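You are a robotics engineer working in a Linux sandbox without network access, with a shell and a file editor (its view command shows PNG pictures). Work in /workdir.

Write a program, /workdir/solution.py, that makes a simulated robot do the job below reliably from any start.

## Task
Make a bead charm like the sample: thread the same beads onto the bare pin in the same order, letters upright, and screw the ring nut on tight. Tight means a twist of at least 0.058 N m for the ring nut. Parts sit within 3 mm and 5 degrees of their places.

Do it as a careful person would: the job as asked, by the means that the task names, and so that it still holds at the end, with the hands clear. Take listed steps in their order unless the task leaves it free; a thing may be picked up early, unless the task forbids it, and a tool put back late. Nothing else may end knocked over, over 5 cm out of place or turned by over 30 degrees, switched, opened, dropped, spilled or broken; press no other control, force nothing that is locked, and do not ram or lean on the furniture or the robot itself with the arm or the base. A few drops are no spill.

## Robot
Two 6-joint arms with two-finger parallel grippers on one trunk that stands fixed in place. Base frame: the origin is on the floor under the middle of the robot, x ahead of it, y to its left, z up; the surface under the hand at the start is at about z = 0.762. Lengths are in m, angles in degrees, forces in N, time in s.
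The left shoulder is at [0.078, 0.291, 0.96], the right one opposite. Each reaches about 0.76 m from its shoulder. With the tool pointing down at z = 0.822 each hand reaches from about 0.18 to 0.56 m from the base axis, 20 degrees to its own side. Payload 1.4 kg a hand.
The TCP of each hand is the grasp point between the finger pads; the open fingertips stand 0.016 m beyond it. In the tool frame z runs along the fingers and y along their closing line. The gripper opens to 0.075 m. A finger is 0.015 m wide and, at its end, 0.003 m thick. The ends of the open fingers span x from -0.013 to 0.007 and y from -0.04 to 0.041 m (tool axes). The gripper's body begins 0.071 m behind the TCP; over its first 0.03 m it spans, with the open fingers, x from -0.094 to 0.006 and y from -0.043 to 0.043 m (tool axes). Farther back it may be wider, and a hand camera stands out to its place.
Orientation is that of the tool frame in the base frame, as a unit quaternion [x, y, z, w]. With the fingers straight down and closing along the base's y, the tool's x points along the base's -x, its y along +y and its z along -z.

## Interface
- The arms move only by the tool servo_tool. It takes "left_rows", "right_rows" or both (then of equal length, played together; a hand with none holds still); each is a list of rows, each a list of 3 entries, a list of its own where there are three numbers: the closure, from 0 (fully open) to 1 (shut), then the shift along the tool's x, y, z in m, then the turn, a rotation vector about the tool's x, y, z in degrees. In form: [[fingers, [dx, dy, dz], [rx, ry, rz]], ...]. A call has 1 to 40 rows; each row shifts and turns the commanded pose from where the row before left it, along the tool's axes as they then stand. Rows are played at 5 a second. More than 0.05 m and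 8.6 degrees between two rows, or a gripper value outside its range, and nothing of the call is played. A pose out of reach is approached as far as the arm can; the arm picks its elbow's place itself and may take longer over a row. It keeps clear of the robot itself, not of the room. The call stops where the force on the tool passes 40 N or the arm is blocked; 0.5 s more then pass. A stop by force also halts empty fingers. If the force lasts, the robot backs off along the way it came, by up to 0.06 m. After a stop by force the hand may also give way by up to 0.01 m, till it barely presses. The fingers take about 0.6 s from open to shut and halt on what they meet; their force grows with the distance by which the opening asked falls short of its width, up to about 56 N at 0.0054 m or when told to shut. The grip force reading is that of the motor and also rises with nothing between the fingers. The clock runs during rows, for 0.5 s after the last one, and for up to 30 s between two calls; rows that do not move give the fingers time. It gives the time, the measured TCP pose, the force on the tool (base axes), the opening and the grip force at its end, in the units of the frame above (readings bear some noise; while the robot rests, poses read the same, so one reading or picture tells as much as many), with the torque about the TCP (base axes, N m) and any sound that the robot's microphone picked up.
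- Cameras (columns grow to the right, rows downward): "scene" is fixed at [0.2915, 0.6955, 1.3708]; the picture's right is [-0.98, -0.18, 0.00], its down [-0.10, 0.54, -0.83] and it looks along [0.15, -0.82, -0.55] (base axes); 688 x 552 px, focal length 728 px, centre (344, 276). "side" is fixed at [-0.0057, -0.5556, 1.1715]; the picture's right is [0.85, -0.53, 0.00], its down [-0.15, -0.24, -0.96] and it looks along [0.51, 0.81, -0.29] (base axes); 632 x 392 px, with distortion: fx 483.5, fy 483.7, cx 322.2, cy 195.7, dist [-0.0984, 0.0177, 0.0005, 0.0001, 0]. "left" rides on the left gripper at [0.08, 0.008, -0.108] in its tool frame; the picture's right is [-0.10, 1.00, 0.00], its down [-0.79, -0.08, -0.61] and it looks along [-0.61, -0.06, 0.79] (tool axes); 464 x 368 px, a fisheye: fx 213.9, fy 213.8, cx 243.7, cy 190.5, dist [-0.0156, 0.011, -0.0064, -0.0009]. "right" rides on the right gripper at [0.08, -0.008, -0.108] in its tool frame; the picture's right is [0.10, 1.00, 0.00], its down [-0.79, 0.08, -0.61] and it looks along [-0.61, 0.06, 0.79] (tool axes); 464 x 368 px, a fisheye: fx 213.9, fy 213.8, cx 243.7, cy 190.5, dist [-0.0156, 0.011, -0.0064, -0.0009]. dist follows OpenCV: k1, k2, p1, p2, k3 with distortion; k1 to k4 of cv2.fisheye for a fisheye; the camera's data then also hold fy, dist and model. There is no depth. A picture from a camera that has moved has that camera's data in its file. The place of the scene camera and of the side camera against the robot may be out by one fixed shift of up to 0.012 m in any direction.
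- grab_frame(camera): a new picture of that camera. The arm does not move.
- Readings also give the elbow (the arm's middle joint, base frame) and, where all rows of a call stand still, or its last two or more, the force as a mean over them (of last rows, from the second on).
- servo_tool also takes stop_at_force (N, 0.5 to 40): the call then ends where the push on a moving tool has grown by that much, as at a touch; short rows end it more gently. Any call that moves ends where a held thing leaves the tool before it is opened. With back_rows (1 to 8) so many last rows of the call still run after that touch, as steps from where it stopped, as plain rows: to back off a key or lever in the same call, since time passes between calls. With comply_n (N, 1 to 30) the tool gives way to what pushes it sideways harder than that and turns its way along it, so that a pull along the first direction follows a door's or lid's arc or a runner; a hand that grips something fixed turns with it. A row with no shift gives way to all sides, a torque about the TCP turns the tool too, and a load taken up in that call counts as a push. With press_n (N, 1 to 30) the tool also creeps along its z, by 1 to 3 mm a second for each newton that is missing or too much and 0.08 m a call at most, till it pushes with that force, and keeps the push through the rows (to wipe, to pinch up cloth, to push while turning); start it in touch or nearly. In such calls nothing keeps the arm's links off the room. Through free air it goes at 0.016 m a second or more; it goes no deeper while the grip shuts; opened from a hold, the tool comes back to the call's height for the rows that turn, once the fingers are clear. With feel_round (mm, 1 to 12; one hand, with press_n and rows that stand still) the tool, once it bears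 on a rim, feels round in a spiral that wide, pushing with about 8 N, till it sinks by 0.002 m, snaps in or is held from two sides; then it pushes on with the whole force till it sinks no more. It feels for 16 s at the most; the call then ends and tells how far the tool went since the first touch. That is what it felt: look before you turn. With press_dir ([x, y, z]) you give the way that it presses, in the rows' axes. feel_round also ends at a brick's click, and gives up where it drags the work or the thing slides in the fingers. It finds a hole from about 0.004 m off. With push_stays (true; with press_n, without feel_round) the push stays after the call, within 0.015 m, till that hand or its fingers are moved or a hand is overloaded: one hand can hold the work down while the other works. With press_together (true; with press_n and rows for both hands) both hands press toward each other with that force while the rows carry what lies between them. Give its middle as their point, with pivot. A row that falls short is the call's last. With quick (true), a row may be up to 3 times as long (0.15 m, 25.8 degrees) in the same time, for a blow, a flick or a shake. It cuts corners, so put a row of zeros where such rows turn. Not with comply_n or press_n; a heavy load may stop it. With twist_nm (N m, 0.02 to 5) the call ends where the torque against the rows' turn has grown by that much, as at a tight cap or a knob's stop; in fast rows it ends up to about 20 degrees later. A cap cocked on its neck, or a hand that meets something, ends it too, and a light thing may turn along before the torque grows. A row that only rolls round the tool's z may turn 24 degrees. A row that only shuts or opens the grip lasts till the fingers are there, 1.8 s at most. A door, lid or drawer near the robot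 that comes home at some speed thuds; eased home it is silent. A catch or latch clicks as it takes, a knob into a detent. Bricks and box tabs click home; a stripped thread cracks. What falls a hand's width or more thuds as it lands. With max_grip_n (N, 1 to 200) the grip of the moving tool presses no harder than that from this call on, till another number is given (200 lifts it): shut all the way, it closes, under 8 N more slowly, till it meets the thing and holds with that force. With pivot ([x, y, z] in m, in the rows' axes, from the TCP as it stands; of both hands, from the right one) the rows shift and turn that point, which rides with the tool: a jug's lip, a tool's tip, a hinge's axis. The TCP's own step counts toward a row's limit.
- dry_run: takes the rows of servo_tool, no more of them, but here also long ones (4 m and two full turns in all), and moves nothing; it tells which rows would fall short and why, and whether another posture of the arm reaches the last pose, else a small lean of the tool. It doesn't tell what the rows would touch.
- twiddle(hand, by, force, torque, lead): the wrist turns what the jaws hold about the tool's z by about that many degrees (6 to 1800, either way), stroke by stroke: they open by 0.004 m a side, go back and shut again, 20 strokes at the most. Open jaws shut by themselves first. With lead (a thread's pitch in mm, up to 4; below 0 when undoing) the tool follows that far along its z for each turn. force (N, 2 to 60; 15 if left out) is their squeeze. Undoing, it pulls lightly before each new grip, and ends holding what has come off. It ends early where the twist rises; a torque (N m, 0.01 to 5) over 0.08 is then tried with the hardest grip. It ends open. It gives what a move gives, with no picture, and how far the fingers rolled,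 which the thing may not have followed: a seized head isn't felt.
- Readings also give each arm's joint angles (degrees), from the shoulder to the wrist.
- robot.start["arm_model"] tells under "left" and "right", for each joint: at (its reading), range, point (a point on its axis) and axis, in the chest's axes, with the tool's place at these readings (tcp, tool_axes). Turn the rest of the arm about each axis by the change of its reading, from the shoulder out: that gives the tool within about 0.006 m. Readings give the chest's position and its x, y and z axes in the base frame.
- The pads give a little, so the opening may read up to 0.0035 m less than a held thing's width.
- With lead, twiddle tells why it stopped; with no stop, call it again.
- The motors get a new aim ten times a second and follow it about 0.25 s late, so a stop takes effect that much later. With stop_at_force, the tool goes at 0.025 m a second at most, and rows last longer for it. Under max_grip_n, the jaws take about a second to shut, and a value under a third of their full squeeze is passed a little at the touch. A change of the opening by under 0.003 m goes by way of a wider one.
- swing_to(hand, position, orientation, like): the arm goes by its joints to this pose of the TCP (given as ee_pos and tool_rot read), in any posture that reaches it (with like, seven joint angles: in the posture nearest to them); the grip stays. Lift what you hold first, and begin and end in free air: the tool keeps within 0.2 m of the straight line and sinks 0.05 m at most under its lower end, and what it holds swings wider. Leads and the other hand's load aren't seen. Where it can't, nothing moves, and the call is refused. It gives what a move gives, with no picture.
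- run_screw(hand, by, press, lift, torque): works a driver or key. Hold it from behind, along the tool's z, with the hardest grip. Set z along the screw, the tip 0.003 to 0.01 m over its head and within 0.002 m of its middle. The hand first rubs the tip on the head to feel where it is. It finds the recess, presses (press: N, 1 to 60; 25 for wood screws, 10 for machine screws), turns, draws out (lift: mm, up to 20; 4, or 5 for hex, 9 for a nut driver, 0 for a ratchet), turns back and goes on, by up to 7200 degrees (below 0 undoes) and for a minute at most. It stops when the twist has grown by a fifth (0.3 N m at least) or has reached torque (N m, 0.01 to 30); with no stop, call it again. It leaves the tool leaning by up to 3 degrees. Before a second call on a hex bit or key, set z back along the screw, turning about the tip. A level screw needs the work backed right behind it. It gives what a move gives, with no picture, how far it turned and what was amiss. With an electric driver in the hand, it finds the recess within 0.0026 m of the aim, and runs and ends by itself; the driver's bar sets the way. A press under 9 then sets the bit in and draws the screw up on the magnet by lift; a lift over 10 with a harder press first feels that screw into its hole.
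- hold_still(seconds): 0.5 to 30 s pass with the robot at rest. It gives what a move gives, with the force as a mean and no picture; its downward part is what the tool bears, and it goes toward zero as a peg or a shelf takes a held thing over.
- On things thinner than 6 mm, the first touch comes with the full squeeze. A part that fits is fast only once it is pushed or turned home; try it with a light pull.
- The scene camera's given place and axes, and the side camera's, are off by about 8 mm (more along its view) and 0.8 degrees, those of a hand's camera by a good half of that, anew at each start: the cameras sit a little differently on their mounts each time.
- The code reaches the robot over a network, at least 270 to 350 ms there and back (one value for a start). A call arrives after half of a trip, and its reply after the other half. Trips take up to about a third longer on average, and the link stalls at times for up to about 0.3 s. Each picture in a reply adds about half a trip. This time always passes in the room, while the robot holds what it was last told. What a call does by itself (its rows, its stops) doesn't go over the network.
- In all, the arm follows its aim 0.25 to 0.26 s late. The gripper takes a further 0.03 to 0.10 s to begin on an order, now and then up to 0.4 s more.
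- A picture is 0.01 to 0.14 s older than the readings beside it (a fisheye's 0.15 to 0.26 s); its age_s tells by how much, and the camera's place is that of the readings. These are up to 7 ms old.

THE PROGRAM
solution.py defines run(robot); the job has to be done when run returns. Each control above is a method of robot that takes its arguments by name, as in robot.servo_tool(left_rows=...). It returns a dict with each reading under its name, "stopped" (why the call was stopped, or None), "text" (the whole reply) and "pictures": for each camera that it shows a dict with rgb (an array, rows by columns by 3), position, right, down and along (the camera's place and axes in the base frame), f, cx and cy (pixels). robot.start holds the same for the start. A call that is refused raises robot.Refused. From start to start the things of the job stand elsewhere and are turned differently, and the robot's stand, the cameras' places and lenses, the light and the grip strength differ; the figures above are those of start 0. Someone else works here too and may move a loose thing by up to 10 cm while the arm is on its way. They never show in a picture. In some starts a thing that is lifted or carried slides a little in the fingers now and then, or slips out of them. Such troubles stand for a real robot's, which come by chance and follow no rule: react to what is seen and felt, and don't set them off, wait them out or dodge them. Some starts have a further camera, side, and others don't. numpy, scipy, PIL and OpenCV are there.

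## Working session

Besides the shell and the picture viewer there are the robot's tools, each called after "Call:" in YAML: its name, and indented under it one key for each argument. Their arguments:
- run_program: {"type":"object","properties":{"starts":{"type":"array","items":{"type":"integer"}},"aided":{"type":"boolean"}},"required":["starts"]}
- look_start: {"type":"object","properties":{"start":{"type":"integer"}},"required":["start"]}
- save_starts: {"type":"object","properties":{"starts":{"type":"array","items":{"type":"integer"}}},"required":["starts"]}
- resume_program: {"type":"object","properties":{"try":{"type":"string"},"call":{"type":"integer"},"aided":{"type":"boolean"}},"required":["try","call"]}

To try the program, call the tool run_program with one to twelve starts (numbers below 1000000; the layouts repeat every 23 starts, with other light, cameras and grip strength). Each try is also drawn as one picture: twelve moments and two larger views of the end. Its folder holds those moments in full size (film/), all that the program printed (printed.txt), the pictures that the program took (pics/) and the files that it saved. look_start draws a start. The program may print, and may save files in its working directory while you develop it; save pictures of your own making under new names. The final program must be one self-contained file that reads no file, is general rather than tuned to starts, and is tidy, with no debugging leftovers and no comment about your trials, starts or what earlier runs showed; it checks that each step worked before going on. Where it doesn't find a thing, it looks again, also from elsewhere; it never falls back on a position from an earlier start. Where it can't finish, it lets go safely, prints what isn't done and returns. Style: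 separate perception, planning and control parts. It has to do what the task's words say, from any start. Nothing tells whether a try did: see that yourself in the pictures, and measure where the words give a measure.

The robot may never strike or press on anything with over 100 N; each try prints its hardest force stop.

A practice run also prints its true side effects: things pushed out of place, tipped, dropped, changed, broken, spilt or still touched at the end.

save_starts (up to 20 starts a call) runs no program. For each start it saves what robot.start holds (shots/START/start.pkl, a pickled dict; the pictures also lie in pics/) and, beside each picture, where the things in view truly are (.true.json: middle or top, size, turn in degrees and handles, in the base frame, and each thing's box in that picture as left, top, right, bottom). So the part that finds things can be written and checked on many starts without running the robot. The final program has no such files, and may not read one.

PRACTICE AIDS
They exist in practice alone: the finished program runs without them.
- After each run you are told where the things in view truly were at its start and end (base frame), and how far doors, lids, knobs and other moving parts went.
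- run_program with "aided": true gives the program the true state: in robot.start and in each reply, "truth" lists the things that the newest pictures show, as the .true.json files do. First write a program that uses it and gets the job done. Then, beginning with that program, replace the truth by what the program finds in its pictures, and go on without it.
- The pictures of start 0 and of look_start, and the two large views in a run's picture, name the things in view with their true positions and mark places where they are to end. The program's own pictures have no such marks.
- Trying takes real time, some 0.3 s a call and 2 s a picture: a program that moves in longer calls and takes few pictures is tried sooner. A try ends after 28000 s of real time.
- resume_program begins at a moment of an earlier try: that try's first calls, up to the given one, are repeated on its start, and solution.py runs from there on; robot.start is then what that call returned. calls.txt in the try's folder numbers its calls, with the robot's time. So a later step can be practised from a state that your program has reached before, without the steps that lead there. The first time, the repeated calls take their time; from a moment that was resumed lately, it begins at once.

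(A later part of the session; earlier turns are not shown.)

```bash
cd /workdir; cat src/40_plan.py
```

```text
# ======================================================================================
# Planning
# ======================================================================================

def hand_balls(opening):
    """Balls that fill the hand, as rows of x, y, z and radius in tool axes; the finger ends come first."""
    balls = []
    for z, count in ((14, 3), (10, 3), (5, 4), (-1, 4), (-8, 4), (-17, 4), (-28, 4), (-42, 5), (-55, 5)):
        back, thickness = (np.interp(-z * MM, -FINGER_Z, row) for row in (FINGER_BACK, FINGER_THICKNESS))
        radius = thickness / 2 + 0.4 * MM
        balls += [(x, side * (opening + thickness) / 2, z * MM, radius) for side in (1, -1)
                  for x in np.linspace(FINGER_FRONT - radius, back + radius, count)]
    body = [(x, y, -75, 12) for x in np.linspace(-86, -2, 5) for y in (-34, 0, 34)]
    body += [(-44, 0, z, 32) for z in (-105, -135, -170)] + [(-82, 0, -97, 15), (-90, 0, -175, 32), (80, 0, -108, 24)]
    body += [(x, 0, -118, 12) for x in (-4, 16, 36, 56)]
    return np.vstack([balls, MM * np.array(body)])


FINGER_END_BALLS = 28


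def arm_balls(arm, joints):
    """A few big balls that fill a whole arm and leave a margin round it."""
    hand, pivots, _ = arm.chain(joints)
    in_hand = MM * np.array([(0, 0, 0, 45), (-15, 0, -25, 55), (-45, 0, -65, 75), (-44, 0, -125, 70), (-70, 0, -175, 80), (60, 0, -112, 50)])
    links = np.vstack([np.linspace(pivots[3], pivots[2], 4), np.linspace(pivots[2], pivots[1], 4)[1:]])
    return np.vstack([np.c_[hand.apply(in_hand[:, :3]), in_hand[:, 3]], np.c_[links, np.full(len(links), 70 * MM)]])


def resting_joints(arm):
    """Where an idle arm waits; the left one, which has room beside it, swings outward."""
    azimuth = 50 if arm.linkage.base[1] > 0 else -5
    return arm.joints(Pose(np.r_[(arm.linkage.base + 0.22 * level(azimuth))[:2], CRUISE_Z], tool_frame(azimuth, 15)))


class Obstacles:
    """All that stands in the way but one thing: upright posts (x, y, radius, top), slabs of any outline, and the arms.

    An arm is taken to be resting unless `postures` gives its joint readings.
    """

    def __init__(self, scene, but=None, postures=()):
        postures = {arm: resting_joints(arm) for arm in scene.gauge.arms} | dict(postures)
        self.other_arm = {arm: np.float32(arm_balls(other, postures[other])) for arm, other in permutations(postures)}
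        pin, sample_foot = scene.tip.place[:2], scene.sample[:2]
        posts = [(*sample_foot, 50 * MM, TABLE_Z + 28 * MM), (*sample_foot, 15 * MM, TABLE_Z + 213 * MM),
                 (*pin, 34 * MM, TABLE_Z + 18 * MM), (*pin, 13 * MM, COLLAR_Z)]
        if but is not scene.tip:
            posts += [(*pin, 13 * MM, scene.stack_top[2] + NUT.height * bool(scene.nut_height)), (*pin, 4 * MM, PIN_TIP_Z)]
        posts += [(*thing.mark.place[:2], 12 * MM, thing.pose.p[2] + thing.kind.shape.depth(thing.R))
                  for thing in scene.things if thing is not but]
        self.posts = np.float32(posts)
        self.is_tall = self.posts[:, 3] > TABLE_Z + 60 * MM
        x = np.float32(chart_points(0)[..., 0])
        on_table = distance_to((scene.clutter < 0) & (x > x[scene.clutter > 0].min() + 12 * MM))
        is_on_board = isinstance(but, Thing) and scene.ground(but.mark.place) == BOARD_Z
        self.slabs = [(scene.board - MM, BOARD_Z + (-4 if is_on_board else 1) * MM), (on_table - 12 * MM, TABLE_Z + 55 * MM), (x - STAND_FRONT, STAND_TOP)]

    def gaps(self, arm, centres, radii):
        """The least gap from a set of an arm's balls to the tall posts, to the low ones, to each slab and to the other arm."""
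        centres = centres.astype(np.float32)
        x, y, z = (centres[..., k, None] for k in range(3))
        beside = np.hypot(x - self.posts[:, 0], y - self.posts[:, 1]) - self.posts[:, 2]
        to_posts = self._distance(beside, z - self.posts[:, 3])
        distances = [to_posts[..., self.is_tall].min(-1), to_posts[..., ~self.is_tall].min(-1)]
        distances += [self._distance(look_up(outline, centres), z[..., 0] - top) for outline, top in self.slabs]
        balls = self.other_arm[arm]
        distances.append((np.sqrt((x - balls[:, 0]) ** 2 + (y - balls[:, 1]) ** 2 + (z - balls[:, 2]) ** 2) - balls[:, 3]).min(-1))
        return np.stack([(distance - radii).min(-1) for distance in distances], -1)

    @staticmethod
    def _distance(beside, above):
        return np.hypot(np.maximum(beside, 0), np.maximum(above, 0)) + np.minimum(np.maximum(beside, above), 0)

    def arm_gaps(self, arm, joints, opening, load=None):
        """Gaps of the finger ends, and of the rest of the arm with its load, for a stack of joint readings."""
        hand, pivots, _ = arm.chain(joints)
        balls = hand_balls(opening)
        if load is not None:
            balls = np.vstack([balls, load])
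        links = [pivots[:, 4], pivots[:, 3]] + [pivots[:, 3] + share * (pivots[:, 2] - pivots[:, 3]) for share in (0.2, 0.4, 0.6)]
        centres = np.concatenate([hand.apply(balls[:, :3]), np.stack(links, 1)], axis=1)
        radii = np.r_[balls[:, 3], [42 * MM] * len(links)]
        ends, rest = np.s_[:FINGER_END_BALLS], np.s_[FINGER_END_BALLS:]
        above_table = (centres[:, rest, 2] - radii[rest]).min(1) - TABLE_Z
        return self.gaps(arm, centres[:, ends], radii[ends]), np.c_[self.gaps(arm, centres[:, rest], radii[rest]), above_table]


def shortfall(value, wanted):
    return np.maximum(1 - value / wanted, 0) ** 2


def plan_route(arm, obstacles, start, goal, opening, load=None):
    """Waypoints in joint readings that lead clear of everything from start to goal."""
    def detours(joints):
        pose = arm.hand(joints)
        azimuth, high = azimuth_of(pose), np.r_[pose.p[:2], max(pose.p[2], CRUISE_Z)]
        poses = [pose.shifted(lift * UP) for lift in (0.05, 0.12)] + [pose.shifted(0.03 * UP - 0.08 * pose.axis)]
        poses += [Pose(high, R) for R in (pose.R, tool_frame(azimuth, 35), tool_frame(joints[0], 55))]
        poses += [Pose(np.r_[(arm.linkage.base + out * level(joints[0]))[:2], z], tool_frame(joints[0], lean))
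                  for out, z, lean in ((0.22, CRUISE_Z, 15), (0.35, CRUISE_Z + 0.04, 40))]
        return [joints] + [q for q in map(arm.joints, poses) if arm.linkage.leeway(q) > 2]

    ends = arm.hand(np.array([start, goal])).p
    gaps_at_ends = np.hstack(obstacles.arm_gaps(arm, np.array([start, goal]), opening, load))

    def cost(a, b):
        span = np.abs(b - a).max()
        path = np.linspace(a, b, int(span / 2) + 2)
        gaps = np.hstack(obstacles.arm_gaps(arm, path, opening, load))
        from_ends = np.linalg.norm(arm.hand(path).p[:, None] - ends, axis=-1)
        wanted = np.minimum((0.8 * gaps_at_ends - MM + 0.2 * from_ends[..., None]).min(1), 45 * MM)
        return span / 100 + np.sum(np.maximum(wanted - gaps, 0).max(0) ** 2) / (7 * MM) ** 2

    direct = cost(start, goal)
    if direct < np.abs(goal - start).max() / 100 + 0.1:
        return [goal]
    firsts = sorted(((cost(start, q), q) for q in detours(start)), key=lambda pair: pair[0])
    lasts = sorted(((cost(q, goal), q) for q in detours(goal)), key=lambda pair: pair[0])
    best, route = direct, [goal]
    for (to_first, first), (from_last, last) in product(firsts, lasts):
        if to_first + from_last + np.abs(last - first).max() / 100 < best:
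            total = to_first + cost(first, last) + from_last
            if total < best:
                best, route = total, [first, last, goal]
    return route


def pinch_point(lean, height):
    """The middle of the pads at so much above their lowest corner, in the axes of a leaning tool."""
    R = tool_frame(0, lean)
    outline = (np.c_[np.r_[FINGER_FRONT, FINGER_FRONT, FINGER_BACK[:5]], np.zeros(7), np.r_[-0.03, FINGER_Z[0], FINGER_Z[:5]]]) @ R.T
    lowest = np.argmin(outline[:, 2])
    z = outline[lowest, 2] + height
    near, far = outline[:lowest + 1][::-1], outline[lowest:]
    return np.array([(np.interp(z, near[:, 2], near[:, 0]) + np.interp(z, far[:, 2], far[:, 0])) / 2, 0, z]) @ R


def posture_costs(arm, obstacles, poses, opening, gap=12 * MM, leeway=5.0):
    """For a stack of hand poses, how near each comes to obstacles, to joint limits and to the other arm's side."""
    joints = arm.joints(poses)
    (ends, rest), left = obstacles.arm_gaps(arm, joints, opening), arm.linkage.leeway(joints)
    across = -np.sign(arm.linkage.base[1]) * (poses.p - 0.15 * poses.axis)[:, 1]
    to_tall = np.minimum(ends[:, 0] + 10 * MM, rest[:, 0])
    risks = (shortfall(ends[:, 1:], 5 * MM).sum(1) + shortfall(rest[:, 1:], gap).sum(1) + 3 * shortfall(to_tall, 30 * MM)
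             + 4 * shortfall(to_tall, 12 * MM) + shortfall(left, leeway) + 5 * (left < 0))
    return 10 * risks + (np.maximum(across - 0.1, 0) / 0.04) ** 2 + (wrap(azimuth_of(poses) - joints[:, 0]) / 130) ** 2


def sight_costs(arm, obstacles, poses, point):
    """For a stack of hand poses, how much stands between the camera and a point."""
    eyes = (poses @ arm.mount).p
    line = point + (eyes - point)[:, None] * np.linspace(0.15, 0.95, 12)[:, None]
    return np.minimum(5 * shortfall(obstacles.gaps(arm, line, 0)[:, :-1].min(1), 8 * MM), 15)


def viewing_poses(arm, point, azimuths, slopes, distances, dips=16):
    """Hand poses whose camera looks down on a point at some slopes, and has it so many degrees below the picture's middle."""
    R, slopes = tool_frame(azimuths, 52 + dips - slopes), np.radians(slopes)[..., None]
    eyes = point + np.asarray(distances)[..., None] * (np.sin(slopes) * UP - np.cos(slopes) * level(azimuths))
    return Pose(eyes - R @ arm.mount.p, R)


def plan_views(arms, obstacles, point, slope):
    """Arms and hand poses from which a camera looks down on a point at some slope, from ever new sides."""
    azimuths, options = np.arange(-120, 121, 15), []
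    for arm in arms:
        poses = viewing_poses(arm, point, azimuths, slope, 0.22)
        costs = posture_costs(arm, obstacles, poses, FULL_OPENING, 25 * MM) + sight_costs(arm, obstacles, poses, point + 20 * MM * UP)
        options += [(cost, azimuths[k], arm, poses[k]) for k, cost in enumerate(costs) if cost < 20]
    while options:
        _, azimuth, arm, pose = min(options, key=itemgetter(0))
        options = [option for option in options if abs(option[1] - azimuth) > 40]
        yield arm, pose


def plan_watching(arm, obstacles, tip, azimuth, sample_foot):
    """Poses, best first, from which a hand watches the pin's tip from aside while the other one works from an azimuth."""
    grid = np.meshgrid(np.arange(40, 121, 8), (17, 24, 31), np.arange(0.19, 0.31, 0.02), (0, 10, 20))
    asides, slopes, distances, dips = (axis.ravel() for axis in grid)
    poses = viewing_poses(arm, tip, azimuth - np.sign(arm.linkage.base[1]) * asides, slopes, distances, dips)
    costs = posture_costs(arm, obstacles, poses, FULL_OPENING, 15 * MM, 8) + sight_costs(arm, obstacles, poses, tip + 20 * MM * UP)
    costs += ((asides - 65) / 25) ** 2 + ((slopes - 22) / 12) ** 2 + ((distances - 0.17) / 0.06) ** 2 + ((dips - 10) / 25) ** 2
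    eyes = (poses @ arm.mount).p
    to_tip, to_sample = unit((tip - eyes) * (1, 1, 0)), unit((sample_foot - eyes) * (1, 1, 0))
    costs += 4 * np.exp(-(np.degrees(np.linalg.norm(to_tip - to_sample, axis=1)) / 5) ** 4)
    while True:
        best = np.argmin(costs)
        yield poses[best]
        costs += 3 * (np.abs(asides - asides[best]) < 12) + 3 * (distances < distances[best] + 0.01)


def lean_against(hole):
    """How far the fingers lean from a part's own downward direction, given its hole's direction in the tool's axes."""
    return np.degrees(np.arctan2(-hole[..., 0], -hole[..., 2]))


def right_way_up(shape, inside):
    """A held part's pose, taken the other way up where that makes no difference and suits threading."""
    flip = shape.is_round and not -35 < lean_against(inside.axis) <= 145
    return Pose(inside.p, inside.R @ turn(EX, 180 * flip))


def plan_threading(arm, obstacles, tip, shape, inside):
    """The best pose of a hand that holds a part upright with its foot on the pin's tip, and its cost."""
    lean = lean_against(inside.axis)
    parts = Pose(np.tile(tip - shape.foot, (36, 1)), turn(UP, np.arange(0, 360, 10)))
    poses = parts @ inside.inverse()
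    costs = posture_costs(arm, obstacles, poses, shape.width + 20 * MM, 25 * MM, 12)
    costs += (wrap(azimuth_of(poses) - heading(tip - arm.linkage.base)) / 40) ** 2
    costs += ((lean - 36) / 22) ** 2 + (max(29 - lean, lean - 80, 0) / 2) ** 2
    return poses[np.argmin(costs)], costs.min()


def hover_pose(load, point, azimuth):
    """The pose of a hand at some azimuth that holds its load upright with its foot on a point."""
    R = tool_frame(azimuth, lean_against(load.inside.axis))
    R = shortest_turn(R @ load.inside.axis, UP) @ R
    return Pose(point - R @ load.foot, R)


HEADINGS = np.arange(-180, 181, 15)


def regrasp_costs(shape, holes, reach_costs=(HEADINGS / 80) ** 4):
    """For a part about to be let go with its hole in these directions: the risk of that, and the work then left.

    A part that is left lying has to be taken again from behind, which costs so much for each heading of its hole.
    """
    tilts = np.degrees(np.arccos(np.clip(np.abs(holes[..., 2]) if shape.is_round else holes[..., 2], -1, 1)))
    headings = np.degrees(np.arctan2(holes[..., 1], holes[..., 0]))
    reach = np.min([np.interp(headings + flip, HEADINGS, reach_costs, period=360) for flip in (0, 180 * shape.is_round)], axis=0)
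    lying = 6 + reach + (np.abs(tilts - 90) / 18) ** 4
    return np.minimum((tilts / 18) ** 4, lying if shape is not DISC else np.inf)


LEANS, ROLLS = np.arange(-25, 51, 5), (-20, -10, 0, 10, 20)
SQUARE, REGRASP_COST = 12, 14


def free_spots(arm, scene, obstacles, near, used):
    """Spots with room for a part, best first and some way apart, and how bad each is."""
    spots = chart_points(TABLE_Z + 8 * MM)[::8, ::8].reshape(-1, 3)
    room = np.min([np.delete(obstacles.gaps(arm, spots[:, None], 0), 2, axis=1).min(1), np.abs(look_up(scene.board, spots)),
                   look_up(scene.clutter, spots) - 10 * MM], axis=0)
    handy = np.array([0.40, 0.14 * np.sign(arm.linkage.base[1]), spots[0, 2]])
    badness = 20 * shortfall(room, 50 * MM) + 100 * shortfall(room, 30 * MM)
    badness += np.sum((spots - handy) ** 2 + 0.3 * (spots - near) ** 2, axis=1) / 0.15 ** 2
    badness += sum(5 * (np.linalg.norm(spots - spot, axis=1) < 45 * MM) for spot in used)
    while True:
        best = np.argmin(badness)
        yield spots[best], badness[best]
        badness[np.linalg.norm(spots - spots[best], axis=1) < 45 * MM] = np.inf


def plan_set_down(arm, scene, shape, inside, near, used):
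    """A hand pose that puts a held part down where and how it is best taken again, away from spots already used."""
    obstacles, opening, best = Obstacles(scene), opening_for(shape.width), (np.inf, None)
    azimuths, leans = (grid.ravel() for grid in np.meshgrid(np.arange(-135, 136, 15), LEANS))
    R = tool_frame(azimuths, leans)
    solid = np.vstack([inside.apply(shape.points), finger_sections(shape.width, FINGER_Z).reshape(-1, 3)])
    for spot, badness in islice(free_spots(arm, scene, obstacles, near, used), 16):
        if badness > best[0]:
            break
        from_behind = Pose(np.tile(spot + 12 * MM * UP, (len(HEADINGS), 1)), tool_frame(HEADINGS, -22))
        reach_costs = np.min([posture_costs(each, obstacles, from_behind, opening) for each in scene.gauge.arms], axis=0)
        heights = scene.ground(spot) + MM - (R[:, 2] @ solid.T).min(1)
        poses = Pose(np.c_[(spot - R @ inside.p)[:, :2], heights], R)
        costs = badness + posture_costs(arm, obstacles, poses, opening)
        costs += regrasp_costs(shape, R @ inside.axis, ndimage.uniform_filter1d(np.minimum(reach_costs, 40), 3))
        best = min(best, (costs.min(), poses[np.argmin(costs)]), key=itemgetter(0))
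    return best[1]


@dataclass(eq=False)
class Grasp:
    """An arm, its hand's pose at a part, the part's pose and its width between the fingers; only a square grasp can thread."""
    arm: ArmModel
    pose: Pose
    part: Pose
    width: float
    is_square: bool
    cost: float

    @property
    def opening(self):
        return opening_for(self.width)

    def likeness(self, arm, poses):
        """From 0 to 1, how much an arm's poses are like this grasp."""
        turns, shifts = np.linalg.norm(to_rotvec(poses.R @ self.pose.R.T), axis=-1), np.linalg.norm(poses.p - self.pose.p, axis=-1)
        return (arm is self.arm) * np.exp(-(turns / 20) ** 2 - (shifts / (20 * MM)) ** 2)

    def brought_to(self, thing):
        """The same grasp for the part as it is now known to lie."""
        shape = thing.kind.shape
        spin = 0 if shape.is_round else to_rotvec(thing.R @ self.part.R.T)[2]
        handle, new_handle = self.part.apply(shape.handle), thing.pose.apply(shape.handle)
        return replace(self, pose=self.pose.turned(turn(UP, spin), handle).shifted(new_handle - handle), part=thing.pose)


def opening_for(width):
    return max(width + 14 * MM, 22 * MM)


def gripped(shape, inside):
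    """How a part lies in the tool's axes once the pads have centred and squared it."""
    if shape.is_round:
        R = tool_frame(0, lean_against(inside.axis)).T
    else:
        R = shortest_turn(max(np.r_[inside.R.T, -inside.R.T], key=itemgetter(1)), EY) @ inside.R
    handle = inside.apply(shape.handle) * (1, 0, 1)
    return right_way_up(shape, Pose(handle - R @ shape.handle, R))


def closing_lines(shape, R, room):
    """The ways to close the fingers on a part whose handle has so much room under it, cheapest first.

    Each is a cost, an azimuth, a roll, how far the pads reach below the handle, the part's width, and whether the grip is square.
    """
    ways, gripped_points = [], shape.points if shape.wire is None else shape.points[shape.points[:, 2] > -1.5 * MM]
    for azimuth, roll in product(heading(stood_up(R)[:, 0]) + np.arange(0, 360, 10), ROLLS):
        line = tool_frame(azimuth, 0, roll)[:, 1] @ R
        askew = np.degrees(np.arccos(min(norm(line[:2]) if shape.is_round else np.abs(line[:2]).max(), 1)))
        width = np.ptp(gripped_points @ line)
        depth = min(room - 1.7 * MM - opening_for(width) / 2 * np.sin(np.radians(abs(roll))), 0.72 * room, 8.2 * MM)
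        cost = (askew / 8) ** 2 if askew < SQUARE else 2 + (min(askew, 30) / 20) ** 2
        cost += (roll / 12) ** 2 + 20 * shortfall(depth, 4.3 * MM)
        is_edge_on = shape is NUT and width > 10 * MM
        ways.append((cost + 3 * is_edge_on, azimuth, roll, depth, width, askew < SQUARE and not is_edge_on))
    return sorted(ways, key=lambda way: way[0] + REGRASP_COST * (not way[-1]))


LOOK_HEIGHT, NEAR_HEIGHT = 45 * MM, 20 * MM


def plan_grasp(arms, scene, thing, like=None, unlike=()):
    """The cheapest way to take a thing, counting what follows, and staying close to one grasp and away from others."""
    shape, obstacles, at_pin = thing.kind.shape, Obstacles(scene, thing), Obstacles(scene, scene.tip)
    handle, put_downs = thing.pose.apply(shape.handle), tool_frame(np.array([[-110], [110]]), LEANS).reshape(-1, 3, 3)
    leans, heights, best = np.arange(20, 91, 7), (0, NEAR_HEIGHT, LOOK_HEIGHT), None
    threading = {arm: [plan_threading(arm, at_pin, scene.tip.place, shape, Pose(np.zeros(3), tool_frame(0, lean).T))[1]
                       for lean in leans] for arm in arms}
    for (cost, azimuth, roll, depth, width, is_square), arm in product(closing_lines(shape, thing.R, handle[2] - scene.ground(handle)), arms):
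        if best and cost + REGRASP_COST * (not is_square) > best.cost:
            break
        R, pinches = tool_frame(azimuth, LEANS, roll), np.array([pinch_point(lean, depth) for lean in LEANS])
        poses = Pose(handle - (R @ pinches[..., None])[..., 0], R)
        holes = np.array([right_way_up(shape, pose.inverse() @ thing.pose).axis for pose in poses])
        later = REGRASP_COST + regrasp_costs(shape, holes @ put_downs.transpose(0, 2, 1)).min(0)
        at_once = np.interp(lean_against(holes), leans, threading[arm], np.inf, np.inf) if is_square else np.inf
        costs = cost + np.minimum(at_once, later) + np.minimum(((LEANS - 35) / 14) ** 2, 2.5)
        costs += sum(10 * other.likeness(arm, poses) for other in unlike) + (6 - 6 * like.likeness(arm, poses) if like else 0)
        costs += np.mean([sight_costs(arm, obstacles, poses.shifted(z * UP), handle) for z in heights], axis=0)
        costs += np.max([posture_costs(arm, obstacles, poses.shifted(z * UP), opening_for(width)) for z in heights], axis=0)
        if not best or costs.min() < best.cost:
            best = Grasp(arm, poses[np.argmin(costs)], thing.pose, width, is_square, costs.min())
    return best


class HoleSearch:
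    """Where to set a part down on the pin's tip next, as a level offset from the best estimate of the right place."""
    OFFSETS = MM * np.mgrid[-4:4.1:0.25, -4:4.1:0.25, 0:1].reshape(3, -1).T
    SPREAD = 0.6 * MM

    def __init__(self, shape):
        self.catch = (0.8 if shape is NUT else 1.3) * MM
        self.odds = (1 + np.sum((self.OFFSETS / self.SPREAD) ** 2, axis=1) / 4) ** -2.5

    def _caught(self, offset):
        return np.exp(-(np.linalg.norm((self.OFFSETS - offset)[:, :2], axis=1) / self.catch) ** 4)

    def best(self):
        return max(self.OFFSETS, key=lambda offset: self._caught(offset) @ self.odds)

    def missed(self, offset):
        self.odds = self.odds * (1 - 0.85 * self._caught(offset))


STROKE_LEAN, STROKE_OPENING = 45, 40 * MM


def stroke_pose(ring, azimuth):
    """The pose of a hand that holds the nut's ring, whose middle is given, from some azimuth."""
    R = tool_frame(azimuth, STROKE_LEAN)
    return Pose(ring - R @ pinch_point(STROKE_LEAN, 6 * MM), R)


def plan_strokes(arm, obstacles, ring):
    """The lowest and the highest azimuth between which a hand can swing round the nut."""
    azimuths = np.round(heading(ring - arm.linkage.base)) + np.arange(-80, 81, 2)
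    fine = posture_costs(arm, obstacles, stroke_pose(ring, azimuths), STROKE_OPENING, 25 * MM, 8) < 1.5
    runs, count = ndimage.label(fine)
    if not count:
        return azimuths[40], azimuths[40]
    return azimuths[runs == 1 + np.argmax(np.bincount(runs)[1:])][[0, -1]]
```

```bash
cd /workdir; cat src/24_match.py
```

```text
# ======================================================================================
# Perception: a part's pose, by drawing the part and matching the drawing to a picture
# ======================================================================================

@dataclass(eq=False)
class Match:
    """A fitted pose; `cost` ranks fits in one patch, `gain` is the share of the part's contrast that is explained."""
    kind: Kind
    pose: Pose
    cost: float = np.inf
    gain: float = 0.0
    off_colour: float = 0.0

    @property
    def belief(self):
        return self.gain / (1 + (self.off_colour / 0.3) ** 4)


def by_cost(match):
    return match.cost


def by_odds(match):
    """Like `by_cost`, but slow to believe that a part stands on its head."""
    return match.cost * (1.15 if match.pose.axis[2] < -0.5 and not match.kind.shape.is_round else 1)


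def descend(errors, change, steps, rounds):
    """Lessen a sum of squared errors by Gauss-Newton along some steps; gives the change and that sum."""
    now = errors(change)
    for _ in range(rounds):
        slopes = np.stack([errors(change + one) - now for one in steps], axis=1)
        move = -np.linalg.solve(slopes.T @ slopes, slopes.T @ now) @ steps
        trials = [(errors(change + share * move), change + share * move) for share in (0.5, 1.3, 3)]
        better, moved = min(trials, key=lambda trial: trial[0] @ trial[0])
        settled = better @ better > now @ now - 0.1
        if better @ better < now @ now:
            now, change = better, moved
        if settled:
            break
    return change, now @ now


def picture_axes(view, point):
    """The directions in which a point would move straight right and straight down in the picture."""
    return (shortest_turn(view.pose.axis, point - view.pose.p) @ view.pose.R).T[:2]


def scan_shifts(view, point, reach):
    """Shifts of a point, two pixels apart, within a reach or within a pair of them along the picture's right and down."""
    stride = 2 / view.scale(point)
    marks = np.arange(-(np.max(reach) // stride), np.max(reach) // stride + 1) * stride
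    return np.array([shift for shift in product(marks, repeat=2) if norm(np.divide(shift, reach)) <= 1]) @ picture_axes(view, point)


class Patch:
    """The window of a picture in which a part of some hue is sought, with the ground behind the part filled in."""
    GAMMA, BLUR, INK = 2.2, 1.0, 0.08
    OUTLIER, NOISE = 0.12, 0.3

    def __init__(self, view, centre, radius, hue, core=13.5 * MM, usable=True):
        """The part is taken to lie within the radius, and any pixel within `core` to be part of it."""
        self.view, self.blur, self.unveiled, self.veil = view, self.BLUR, 1.0, 0.0
        middle, size = view.project(centre), radius * view.scale(centre)
        limits = np.array(view.clear.shape[::-1]) - 1
        low, high = (np.clip(middle + side * (size + 6), 0, limits).astype(int) for side in (-1, 1))
        self.window = np.s_[low[1]:high[1] + 1, low[0]:high[0] + 1]
        self.grid = np.dstack(np.mgrid[self.window][::-1]).astype(np.float32)
        self.offsets = np.float32((self.grid - middle) / size)
        self.usable = (view.framed & usable)[self.window]
        self.near = self.usable & (np.linalg.norm(self.offsets, axis=-1) < 1 + 2 / size)
        light = view.rgb[self.window] ** self.GAMMA
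        self.exposure = light.mean() + 1
        self.light = light / self.exposure
        likeness = view.likeness(hue, self.window) * self.near * view.clear[self.window]
        self.colour = unit(np.tensordot(likeness ** 2 * np.exp(-3 * np.sum(self.offsets ** 2, axis=-1)), self.light) + 1e-6)
        like = likeness > 0.5
        if hue in ("black", "white"):
            like &= ~ndimage.binary_propagation(like & grown(~self.near, 1), mask=like)
        own = grown(like, 2) | (np.linalg.norm(self.offsets, axis=-1) * radius < core)
        self._cut_out(ndimage.binary_fill_holes(own), self.near)

    def _cut_out(self, hidden, matched):
        nearest = ndimage.distance_transform_edt(hidden | ~self.usable, return_distances=False, return_indices=True)
        filled = cv2.GaussianBlur(self.light[tuple(nearest)], (0, 0), 0.8)
        self.ground = np.where(hidden[..., None], filled, self.light)[matched]
        self.pixels, self.colours = self.grid[matched], self.light[matched]
        self.weights = (cv2.GaussianBlur(self.light, (0, 0), 1)[matched].mean(1, keepdims=True) + 0.05) ** -0.5 / self.GAMMA
        u, v = self.offsets[matched].T
        self.shading = np.stack([np.ones_like(u), u, v, u * u, u * v, v * v], axis=1)

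    def tighten(self, match, margin=2.5):
        """Take the ground from just outside a match's outline."""
        outside = self._outside(match.kind.shape, match.pose, self.grid.reshape(-1, 2)).min(0).reshape(self.near.shape)
        self._cut_out(outside < margin, self.near & (outside < margin + 2))

    @staticmethod
    def _beyond(polygons, pixels):
        """How far each pixel lies outside each convex polygon, and the polygons' least widths."""
        normals = unit(np.roll(polygons, -1, axis=1) - polygons)[..., ::-1] * (1, -1)
        normals *= np.sign(np.sum((polygons - polygons.mean(1, keepdims=True)) * normals, axis=-1, keepdims=True))
        offsets = np.sum(polygons * normals, axis=-1, keepdims=True)
        widths = (offsets - normals @ polygons.transpose(0, 2, 1)).max(-1).min(-1)
        return (np.float32(normals) @ pixels.T - np.float32(offsets)).max(1), np.float32(widths)[:, None]

    def _outside_hull(self, points, pixels):
        outline = cv2.convexHull(np.float32(self.view.project(points)))
        return self._beyond(outline.reshape(1, -1, 2).astype(float), pixels)[0][0]

    def _outside(self, shape, pose, pixels):
        """How far each pixel lies outside each piece of the shape."""
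        distances = [self._outside_hull(pose.apply(piece), pixels) for piece in shape.pieces]
        if shape.wire is not None:
            x, y = np.float32(self.view.project(pose.apply(shape.wire))).T[..., None]
            nearest = np.sqrt(((x - pixels[:, 0]) ** 2 + (y - pixels[:, 1]) ** 2).min(0))
            distances.append(nearest - WIRE_RADIUS * self.view.scale(pose.p))
        return np.float32(distances)

    def _cover(self, outside):
        x = outside / np.float32(self.blur)
        return 0.5 - 0.5 * np.tanh(x * (0.798 + 0.0357 * x * x))

    def _marks(self, marks, pose):
        """The cover of each of the marks that face the camera."""
        eye, covers = pose.inverse().apply(self.view.pose.p), []
        for normal, polygons in marks:
            if normal @ (eye - polygons[0, 0]) > 0:
                beyond, widths = self._beyond(self.view.project(pose.apply(polygons)), self.pixels)
                covers.append((self._cover(beyond) - self._cover(beyond + widths)).sum(0))
        return covers

    def _paint(self, kind, pose):
        """The part's cover of each pixel, and the picture as the drawing best gives it."""
        outside = self._outside(kind.shape, pose, self.pixels)
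        cover, pieces = self._cover(outside.min(0)), self._cover(outside)
        pieces *= cover / (pieces.sum(0) + 1e-6)
        shading = self.shading[:, :3 if kind.shape is CUBE else 6]
        lit = np.column_stack([piece[:, None] * shading for piece in pieces] + self._marks(kind.shape.faces, pose))
        ink = np.minimum(sum(self._marks(kind.dark_marks, pose), np.zeros_like(cover)), 1)
        layers = np.column_stack([lit * (1 - (1 - self.INK) * ink)[:, None], cover]).astype(float) * self.unveiled
        tints = np.vstack([np.tile(self.colour, (lit.shape[1], 1)), unit(np.ones(3))])
        behind = (1 - cover)[:, None] * self.ground * self.unveiled + self.veil
        weighted = (layers * self.weights ** 2).T
        firmness = np.diag(np.r_[np.full(lit.shape[1], 0.02), 0.3 * cover.sum() + 1])
        amounts = np.linalg.solve(weighted @ layers * (tints @ tints.T) + firmness,
                                  np.sum(weighted @ (self.colours - behind) * tints, axis=1))
        return cover, behind + np.maximum(layers @ (amounts[:, None] * tints), 0)

    def _robust(self, errors):
        errors = errors * self.weights
        return errors * (1 + np.sum(errors ** 2, axis=1, keepdims=True) / self.OUTLIER ** 2) ** -0.25 / self.NOISE

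    def misfit(self, kind, pose):
        return self._robust(self.colours - self._paint(kind, pose)[1]).ravel()

    def cost(self, kind, pose):
        return np.sum(self.misfit(kind, pose) ** 2)

    def scan(self, kind, pose, reach):
        return min(map(pose.shifted, scan_shifts(self.view, pose.p, reach)), key=partial(self.cost, kind))

    def refine(self, kind, guess, shift, tilt, start=None, rounds=6):
        """Fit the pose, taking the guess as good to `shift` along and to `tilt` about its own axes."""
        spread = np.r_[shift * np.ones(3), tilt * np.array([1, 1, not kind.shape.is_round]), 0.1]
        steps = np.diag([0.1 * MM] * 3 + [0.5] * 3 + [0.03])[spread > 0]

        def pose_at(change):
            self.blur = np.clip(self.BLUR + change[6], 0.6, 1.5)
            return guess @ Pose(change[:3], from_rotvec(change[3:6]))

        def errors(change):
            return np.r_[self.misfit(kind, pose_at(change)), change / np.maximum(spread, 1e-9)]

        start = start or guess
        change = np.r_[guess.inverse().apply(start.p), to_rotvec(guess.R.T @ start.R), 0] * (spread > 0)
        change, cost = descend(errors, change, steps, rounds)
        cover = self._paint(kind, pose_at(change))[0] ** 8
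        bare = np.sum(self._robust(self.colours - self.ground) ** 2)
        tone = tones_of((self.exposure * cover @ self.colours / (cover.sum() + 1e-6)) ** (1 / self.GAMMA))
        off_colour = norm((tone - self.view.wood_tone - COLOURS[kind.colour])[:2])
        return Match(kind, pose_at(change), cost, 1 - cost / (bare + 1e-6), off_colour)


class GripPatch(Patch):
    """The window in which a resting camera sees the other hand's fingers and their load before a known backdrop."""
    RADIUS = 27 * MM

    def __init__(self, view, backdrop, centre, kind, opening):
        super().__init__(view, centre, self.RADIUS, HUES[kind.colour])
        self.kind = kind
        self.fingers = (finger_sections(opening, FINGER_Z[:6]) + np.array([0.7, 0.7, -0.5])[:, None, None] * MM * EX).reshape(2, -1, 3)
        gain = np.median(view.rgb[view.clear] / (backdrop.rgb[view.clear] + 0.1), axis=0)
        points = view.pose.apply(view.rays(self.pixels) * norm(centre - view.pose.p))
        self.backdrop = (gain * sample(backdrop.rgb, backdrop.project(points))) ** self.GAMMA / self.exposure

    def _draw_fingers(self, hand):
        """Put the far finger before the backdrop and the near one before everything."""
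        fingers = sorted(map(hand.apply, self.fingers), key=lambda points: norm(points[0] - self.view.pose.p))
        near, far = (self._cover(self._outside_hull(points, self.pixels))[:, None] for points in fingers)
        dark = np.median(self.colours[near[:, 0] >= 0.9 * near.max()], axis=0)
        self.ground, self.unveiled, self.veil = self.backdrop + far * (dark - self.backdrop), 1 - near, near * dark

    def fit(self, hand, inside, ray, reach):
        """The load's pose in the picture and in the hand, where it may have swivelled or sit elsewhere along a ray."""
        axes, handle = picture_axes(self.view, hand.p), inside.apply(self.kind.shape.handle)
        spread = np.array([reach, reach, 2.5 * MM, 0.7 * MM, 0.1, 15])
        steps = np.diag([0.1 * MM] * 4 + [0.03, 0.5])

        def held(change):
            return inside.turned(turn(EY, change[5]), handle).shifted(change[2] * ray)

        def drawn(change):
            self.blur, shifted = np.clip(self.BLUR + change[4], 0.6, 1.5), hand.shifted(change[:2] @ axes)
            self._draw_fingers(shifted)
            return shifted @ held(change).shifted(change[3] * np.cross(EY, ray))

        def errors(change):
            return np.r_[self.misfit(self.kind, drawn(change)), change / spread]

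        def best_of(changes):
            return min(changes, key=lambda change: norm(errors(change)))

        change = best_of(np.r_[axes @ shift, np.zeros(4)] for shift in scan_shifts(self.view, hand.p, reach))
        change, cost = descend(errors, best_of(change + slide * steps[2] for slide in range(-60, 61, 20)), steps[:5], 8)
        swivelled, swivelled_cost = descend(errors, best_of(change + swivel * steps[5] for swivel in range(-60, 61, 20)), steps, 6)
        if abs(swivelled[5]) > 6 and swivelled_cost < 0.7 * cost and self.kind.shape is not ROUND:
            change = swivelled
        return drawn(change), held(change)


def resting_turns(shape):
    """The ways in which a shape may lie, from pairs of a tilt and the period of its heading."""
    ways = {CUBE: ((0, 90), (20, 360), (180, 90), (90, 360)), NUT: ((0, 180), (90, 360)), BARREL: ((0, 1), (90, 180)),
            DISC: ((0, 1), (25, 360), (90, 180)), ROUND: ((0, 1), (45, 360), (90, 180))}[shape]
    stride = 30 if shape in (DISC, ROUND) else 15
    return [turn(UP, azimuth) @ turn(EX, tilt) for tilt, period in ways for azimuth in range(0, period, stride)]


def lookalike_turns(shape):
    """Turns in a shape's own axes that leave its outline much the same."""
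    if shape is NUT:
        return list(turn(UP, np.arange(0, 180, 30)))
    return [*turn(EX, (0, 90, 180, 270)), *turn(EY, (90, 270))] if shape in (CUBE, ROUND) else [np.eye(3)]


def stood_up(R):
    """The upright turn that keeps the heading of the most level of a part's axes."""
    return turn(UP, heading(R[:, 0] if abs(R[2, 0]) < 0.7 else R[:, 1]))


def come_to_rest(shape, R):
    """The nearest turn in which a shape rests on level ground."""
    up = R[2]
    if shape is CUBE:
        resting = np.sign(up) * (np.abs(up) == np.abs(up).max())
    elif abs(up[2]) > (0.85 if shape is ROUND else 0.6):
        resting = np.sign(up[2]) * UP
    else:
        resting = up if shape in (ROUND, DISC) else unit(up * (1, 1, 0))
    return shortest_turn(R @ resting, UP) @ R


def centred_on_hue(view, hue, point):
    """The point, moved across the line of sight to the middle of the nearest patch of the hue."""
    pixel, size = view.project(point), 11 * MM * view.scale(point)
    window = tuple(slice(max(int(middle - 3 * size), 0), max(int(middle + 3 * size), 0)) for middle in pixel[::-1])
    pixels = np.dstack(np.indices(view.clear.shape)[::-1])[window].reshape(-1, 2)
    likeness = (view.likeness(hue, window) * view.clear[window]).ravel()
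    for _ in range(6):
        weights = likeness * np.exp(-np.sum((pixels - pixel) ** 2, axis=1) ** 2 / (1.3 * size) ** 4)
        pixel = (weights @ pixels + pixel) / (weights.sum() + 1)
    only_lit_top_shows = hue == "white"
    return view.pose.apply(view.rays(pixel) * norm(point - view.pose.p)) - 3 * MM * UP * only_lit_top_shows


def recognise(view, kinds, near, tries=5):
    """For each of some kinds of one hue its best match, however it lies, to the thing near a point; best first."""
    hue = HUES[kinds[0].colour]
    centre = centred_on_hue(view, hue, near)
    patch = Patch(view, centre, max(kind.shape.radius for kind in kinds) + 4 * MM, hue)
    drafts = []
    for kind in kinds:
        middle = centre if kind.shape is NUT else patch.scan(kind, Pose(centre), 4.5 * MM).p
        poses = sorted((Pose(middle - R @ kind.shape.centroid, R) for R in resting_turns(kind.shape)), key=partial(patch.cost, kind))
        draft = min((patch.refine(kind, patch.scan(kind, pose, 2.5 * MM), 4 * MM, 15, rounds=3) for pose in poses[:tries]), key=by_cost)
        turned = [Pose(draft.pose.p, draft.pose.R @ R) for R in lookalike_turns(kind.shape)]
        drafts.append([patch.refine(kind, pose, 4 * MM, 15, rounds=2) for pose in turned])
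    patch.tighten(min(sum(drafts, []), key=by_cost))
    finals = [[patch.refine(draft.kind, draft.pose, 4 * MM, 15) for draft in sorted(own, key=by_odds)[:3]] for own in drafts]
    return sorted((min(own, key=by_odds) for own in finals), key=lambda match: -match.belief)


def track(view, kind, guess, reach, tilt, turns=(np.eye(3),), usable=True):
    """The best match near a guess, which may be off by any of some turns in its own axes."""
    patch = Patch(view, guess.p, kind.shape.radius + reach + MM, HUES[kind.colour], usable=usable)
    found = patch.scan(kind, guess, reach)
    drafts = sorted((patch.refine(kind, Pose(found.p, found.R @ R), 3 * MM, tilt, rounds=3) for R in turns), key=by_cost)
    patch.tighten(drafts[0])
    return min((patch.refine(kind, draft.pose, 2 * MM, tilt) for draft in drafts[:3]), key=by_cost)


def on_sight_line(view, point, expected, spread):
    """Of the places that look the same as a point, the likeliest for something expected elsewhere."""
    ray, wanted = (point - view.pose.p) / spread, (expected - view.pose.p) / spread
    return view.pose.p + ray * spread * (ray @ wanted) / (ray @ ray)


def see_held(shot, kind, inside, doubt_turn=False):
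    """The pose in the tool's axes of a held part that was last at `inside` and may have slid along the pads."""
    shape, view, reach, closing = kind.shape, shot.view, 8 * MM, shot.hand.R[:, 1]
    last = shot.hand @ inside.shifted(-inside.apply(shape.handle)[1] * EY)
    patch = Patch(view, last.p, shape.radius + reach, HUES[kind.colour], 17 * MM, view.clear)

    def fit(pose):
        centred = pose.shifted(closing * (closing @ (last.p - pose.p)))
        return patch.refine(kind, centred, np.where(np.abs(closing @ pose.R) > 0.7, 0.4, 2) * MM, 0, pose)

    draft = fit(patch.scan(kind, last, (MM, reach)))
    patch.tighten(draft)
    match = fit(draft.pose)
    if doubt_turn and kind.letter:
        other = min((fit(Pose(match.pose.p, match.pose.R @ R)) for R in lookalike_turns(shape)), key=by_cost)
        match = other if other.cost < 0.8 * match.cost - 3 else match
    if match.gain < 0.45:
        return inside
    handle = on_sight_line(shot.view, match.pose.apply(shape.handle), last.apply(shape.handle), np.array([1, 1, 2.5]))
    return shot.hand.inverse() @ Pose(handle - match.pose.R @ shape.handle, match.pose.R)


@dataclass(eq=False)
class Watch:
    """A resting camera's picture of the pin alone, where it shows the tip, and where the tip is for the working hand."""
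    backdrop: View
    tip: np.ndarray
    aim: np.ndarray
    is_full: bool
    knows_height: bool

    def _tip_in(self, view):
        """Where the tip shows in a later view: the resting arm creeps, and the pin gives way when it is touched."""
        sideways, half = unit(np.cross(UP, self.tip - view.pose.p)), 13 if self.is_full else 5
        points = self.tip + MM * (np.arange(-half, half + 0.1, 0.5)[:, None, None] * sideways - np.arange(3, 25)[:, None] * UP)
        shifts = np.arange(-5, 5.01, 0.1)
        before = sample(self.backdrop.rgb, self.backdrop.project(points))
        changes = np.log((sample(view.rgb, view.project(points + MM * shifts[:, None, None, None] * sideways)) + 20) / (before + 20))
        changes -= np.median(changes, axis=1, keepdims=True)
        costs = np.log1p(np.sum(changes ** 2, axis=-1) / 0.1 ** 2).mean((1, 2)) + (shifts / 16) ** 2
        return self.tip + MM * shifts[np.argmin(costs)] * sideways

    def measure(self, view, shot, seen_tip, kind, inside):
        """Renew the aim from this camera's view and from the working hand's shot; gives the load's pose in that hand."""
        view.pose = self.backdrop.pose @ self.backdrop.as_read.inverse() @ view.as_read
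        hand = shot.hand.shifted(self.tip - self.aim)
        patch = GripPatch(view, self.backdrop, hand.apply(inside.p), kind, shot.view.opening)
        load, inside = patch.fit(hand, inside, unit((inside.p - shot.arm.mount.p) * (1, 0, 1)), 11 * MM)
        middle = shot.hand.apply(inside.p)
        (right, down), (own_right, own_down) = picture_axes(view, self.tip), picture_axes(shot.view, self.aim)
        watched, seen = load.p - self._tip_in(view), middle - seen_tip
        right, own_right = (unit(np.cross(UP, np.cross(*axes))) for axes in ((right, down), (own_right, own_down)))
        third, height = (down, down @ watched) if self.knows_height else (own_down, own_down @ seen)
        gap = np.linalg.solve([right, own_right, third], [right @ watched, own_right @ seen, height])
        if not self.knows_height:
            self.tip, self.knows_height = self.tip + watched - gap, True
        self.aim = middle - gap
        return inside


def find_pin_tip(view, expected, reach, headroom=5 * MM):
    """Where the pin ends, near an expected point, and how clearly (0 to 1) its two edges show.

    The picture is resampled in the upright plane through the point, so that the pin is an upright band.
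    """
    cell, length = 0.25 * MM, 26 * MM
    if norm(expected - view.pose.p) > 0.35 or unit(view.pose.p - expected)[2] > 0.85:
        return expected, 0.0
    sideways = unit(np.cross(UP, expected - view.pose.p))
    xs, zs = np.arange(-reach - 5 * MM, reach + 5 * MM, cell), np.arange(-reach - length, reach + headroom, cell)
    points = expected + xs[:, None] * sideways + zs[:, None, None] * UP
    pixels = view.project(points)
    strip = np.log(sample(view.rgb, pixels) + 20)
    pixel = 1 / view.scale(expected) / cell
    across, upward = (np.linalg.norm(ndimage.gaussian_filter(strip, (0.7 * pixel, 0.4 * pixel, 0), order=order), axis=-1) * pixel
                      for order in ((0, 1, 0), (1, 0, 0)))
    across, upward = (view.is_clear(pixels) * slope / (slope + 0.08) for slope in (across, upward))
    half = round(PIN_RADIUS / cell)

    def aside(image, cells):
        return np.roll(image, cells, axis=1), np.roll(image, -cells, axis=1)

    band = np.minimum(*aside(across, half)) - 0.5 * np.minimum(*aside(across, half + round(2.5 * pixel)))
    end = ndimage.uniform_filter1d(upward, half, axis=1) - np.minimum(*aside(upward, 2 * half))
    sums = np.cumsum(band, axis=0)

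    def mean_below(distance):
        return (sums - np.roll(sums, round(distance / cell), axis=0)) * cell / distance

    score = mean_below(length) + 0.6 * mean_below(4 * MM) - 0.6 * mean_below(-headroom) + 0.3 * end
    off = np.hypot(xs, zs[:, None]) / reach
    odds = np.exp((score - 0.1 * off ** 2) / 0.15) * (off < 1)
    best = np.unravel_index(np.argmax(odds), odds.shape)
    odds *= np.linalg.norm(points - points[best], axis=-1) < 2.5 * MM
    far_rim = THREAD_RADIUS * np.tan(np.arcsin(unit(view.pose.p - expected)[2]))
    return np.tensordot(odds, points) / odds.sum() - far_rim * UP, score[best]
```

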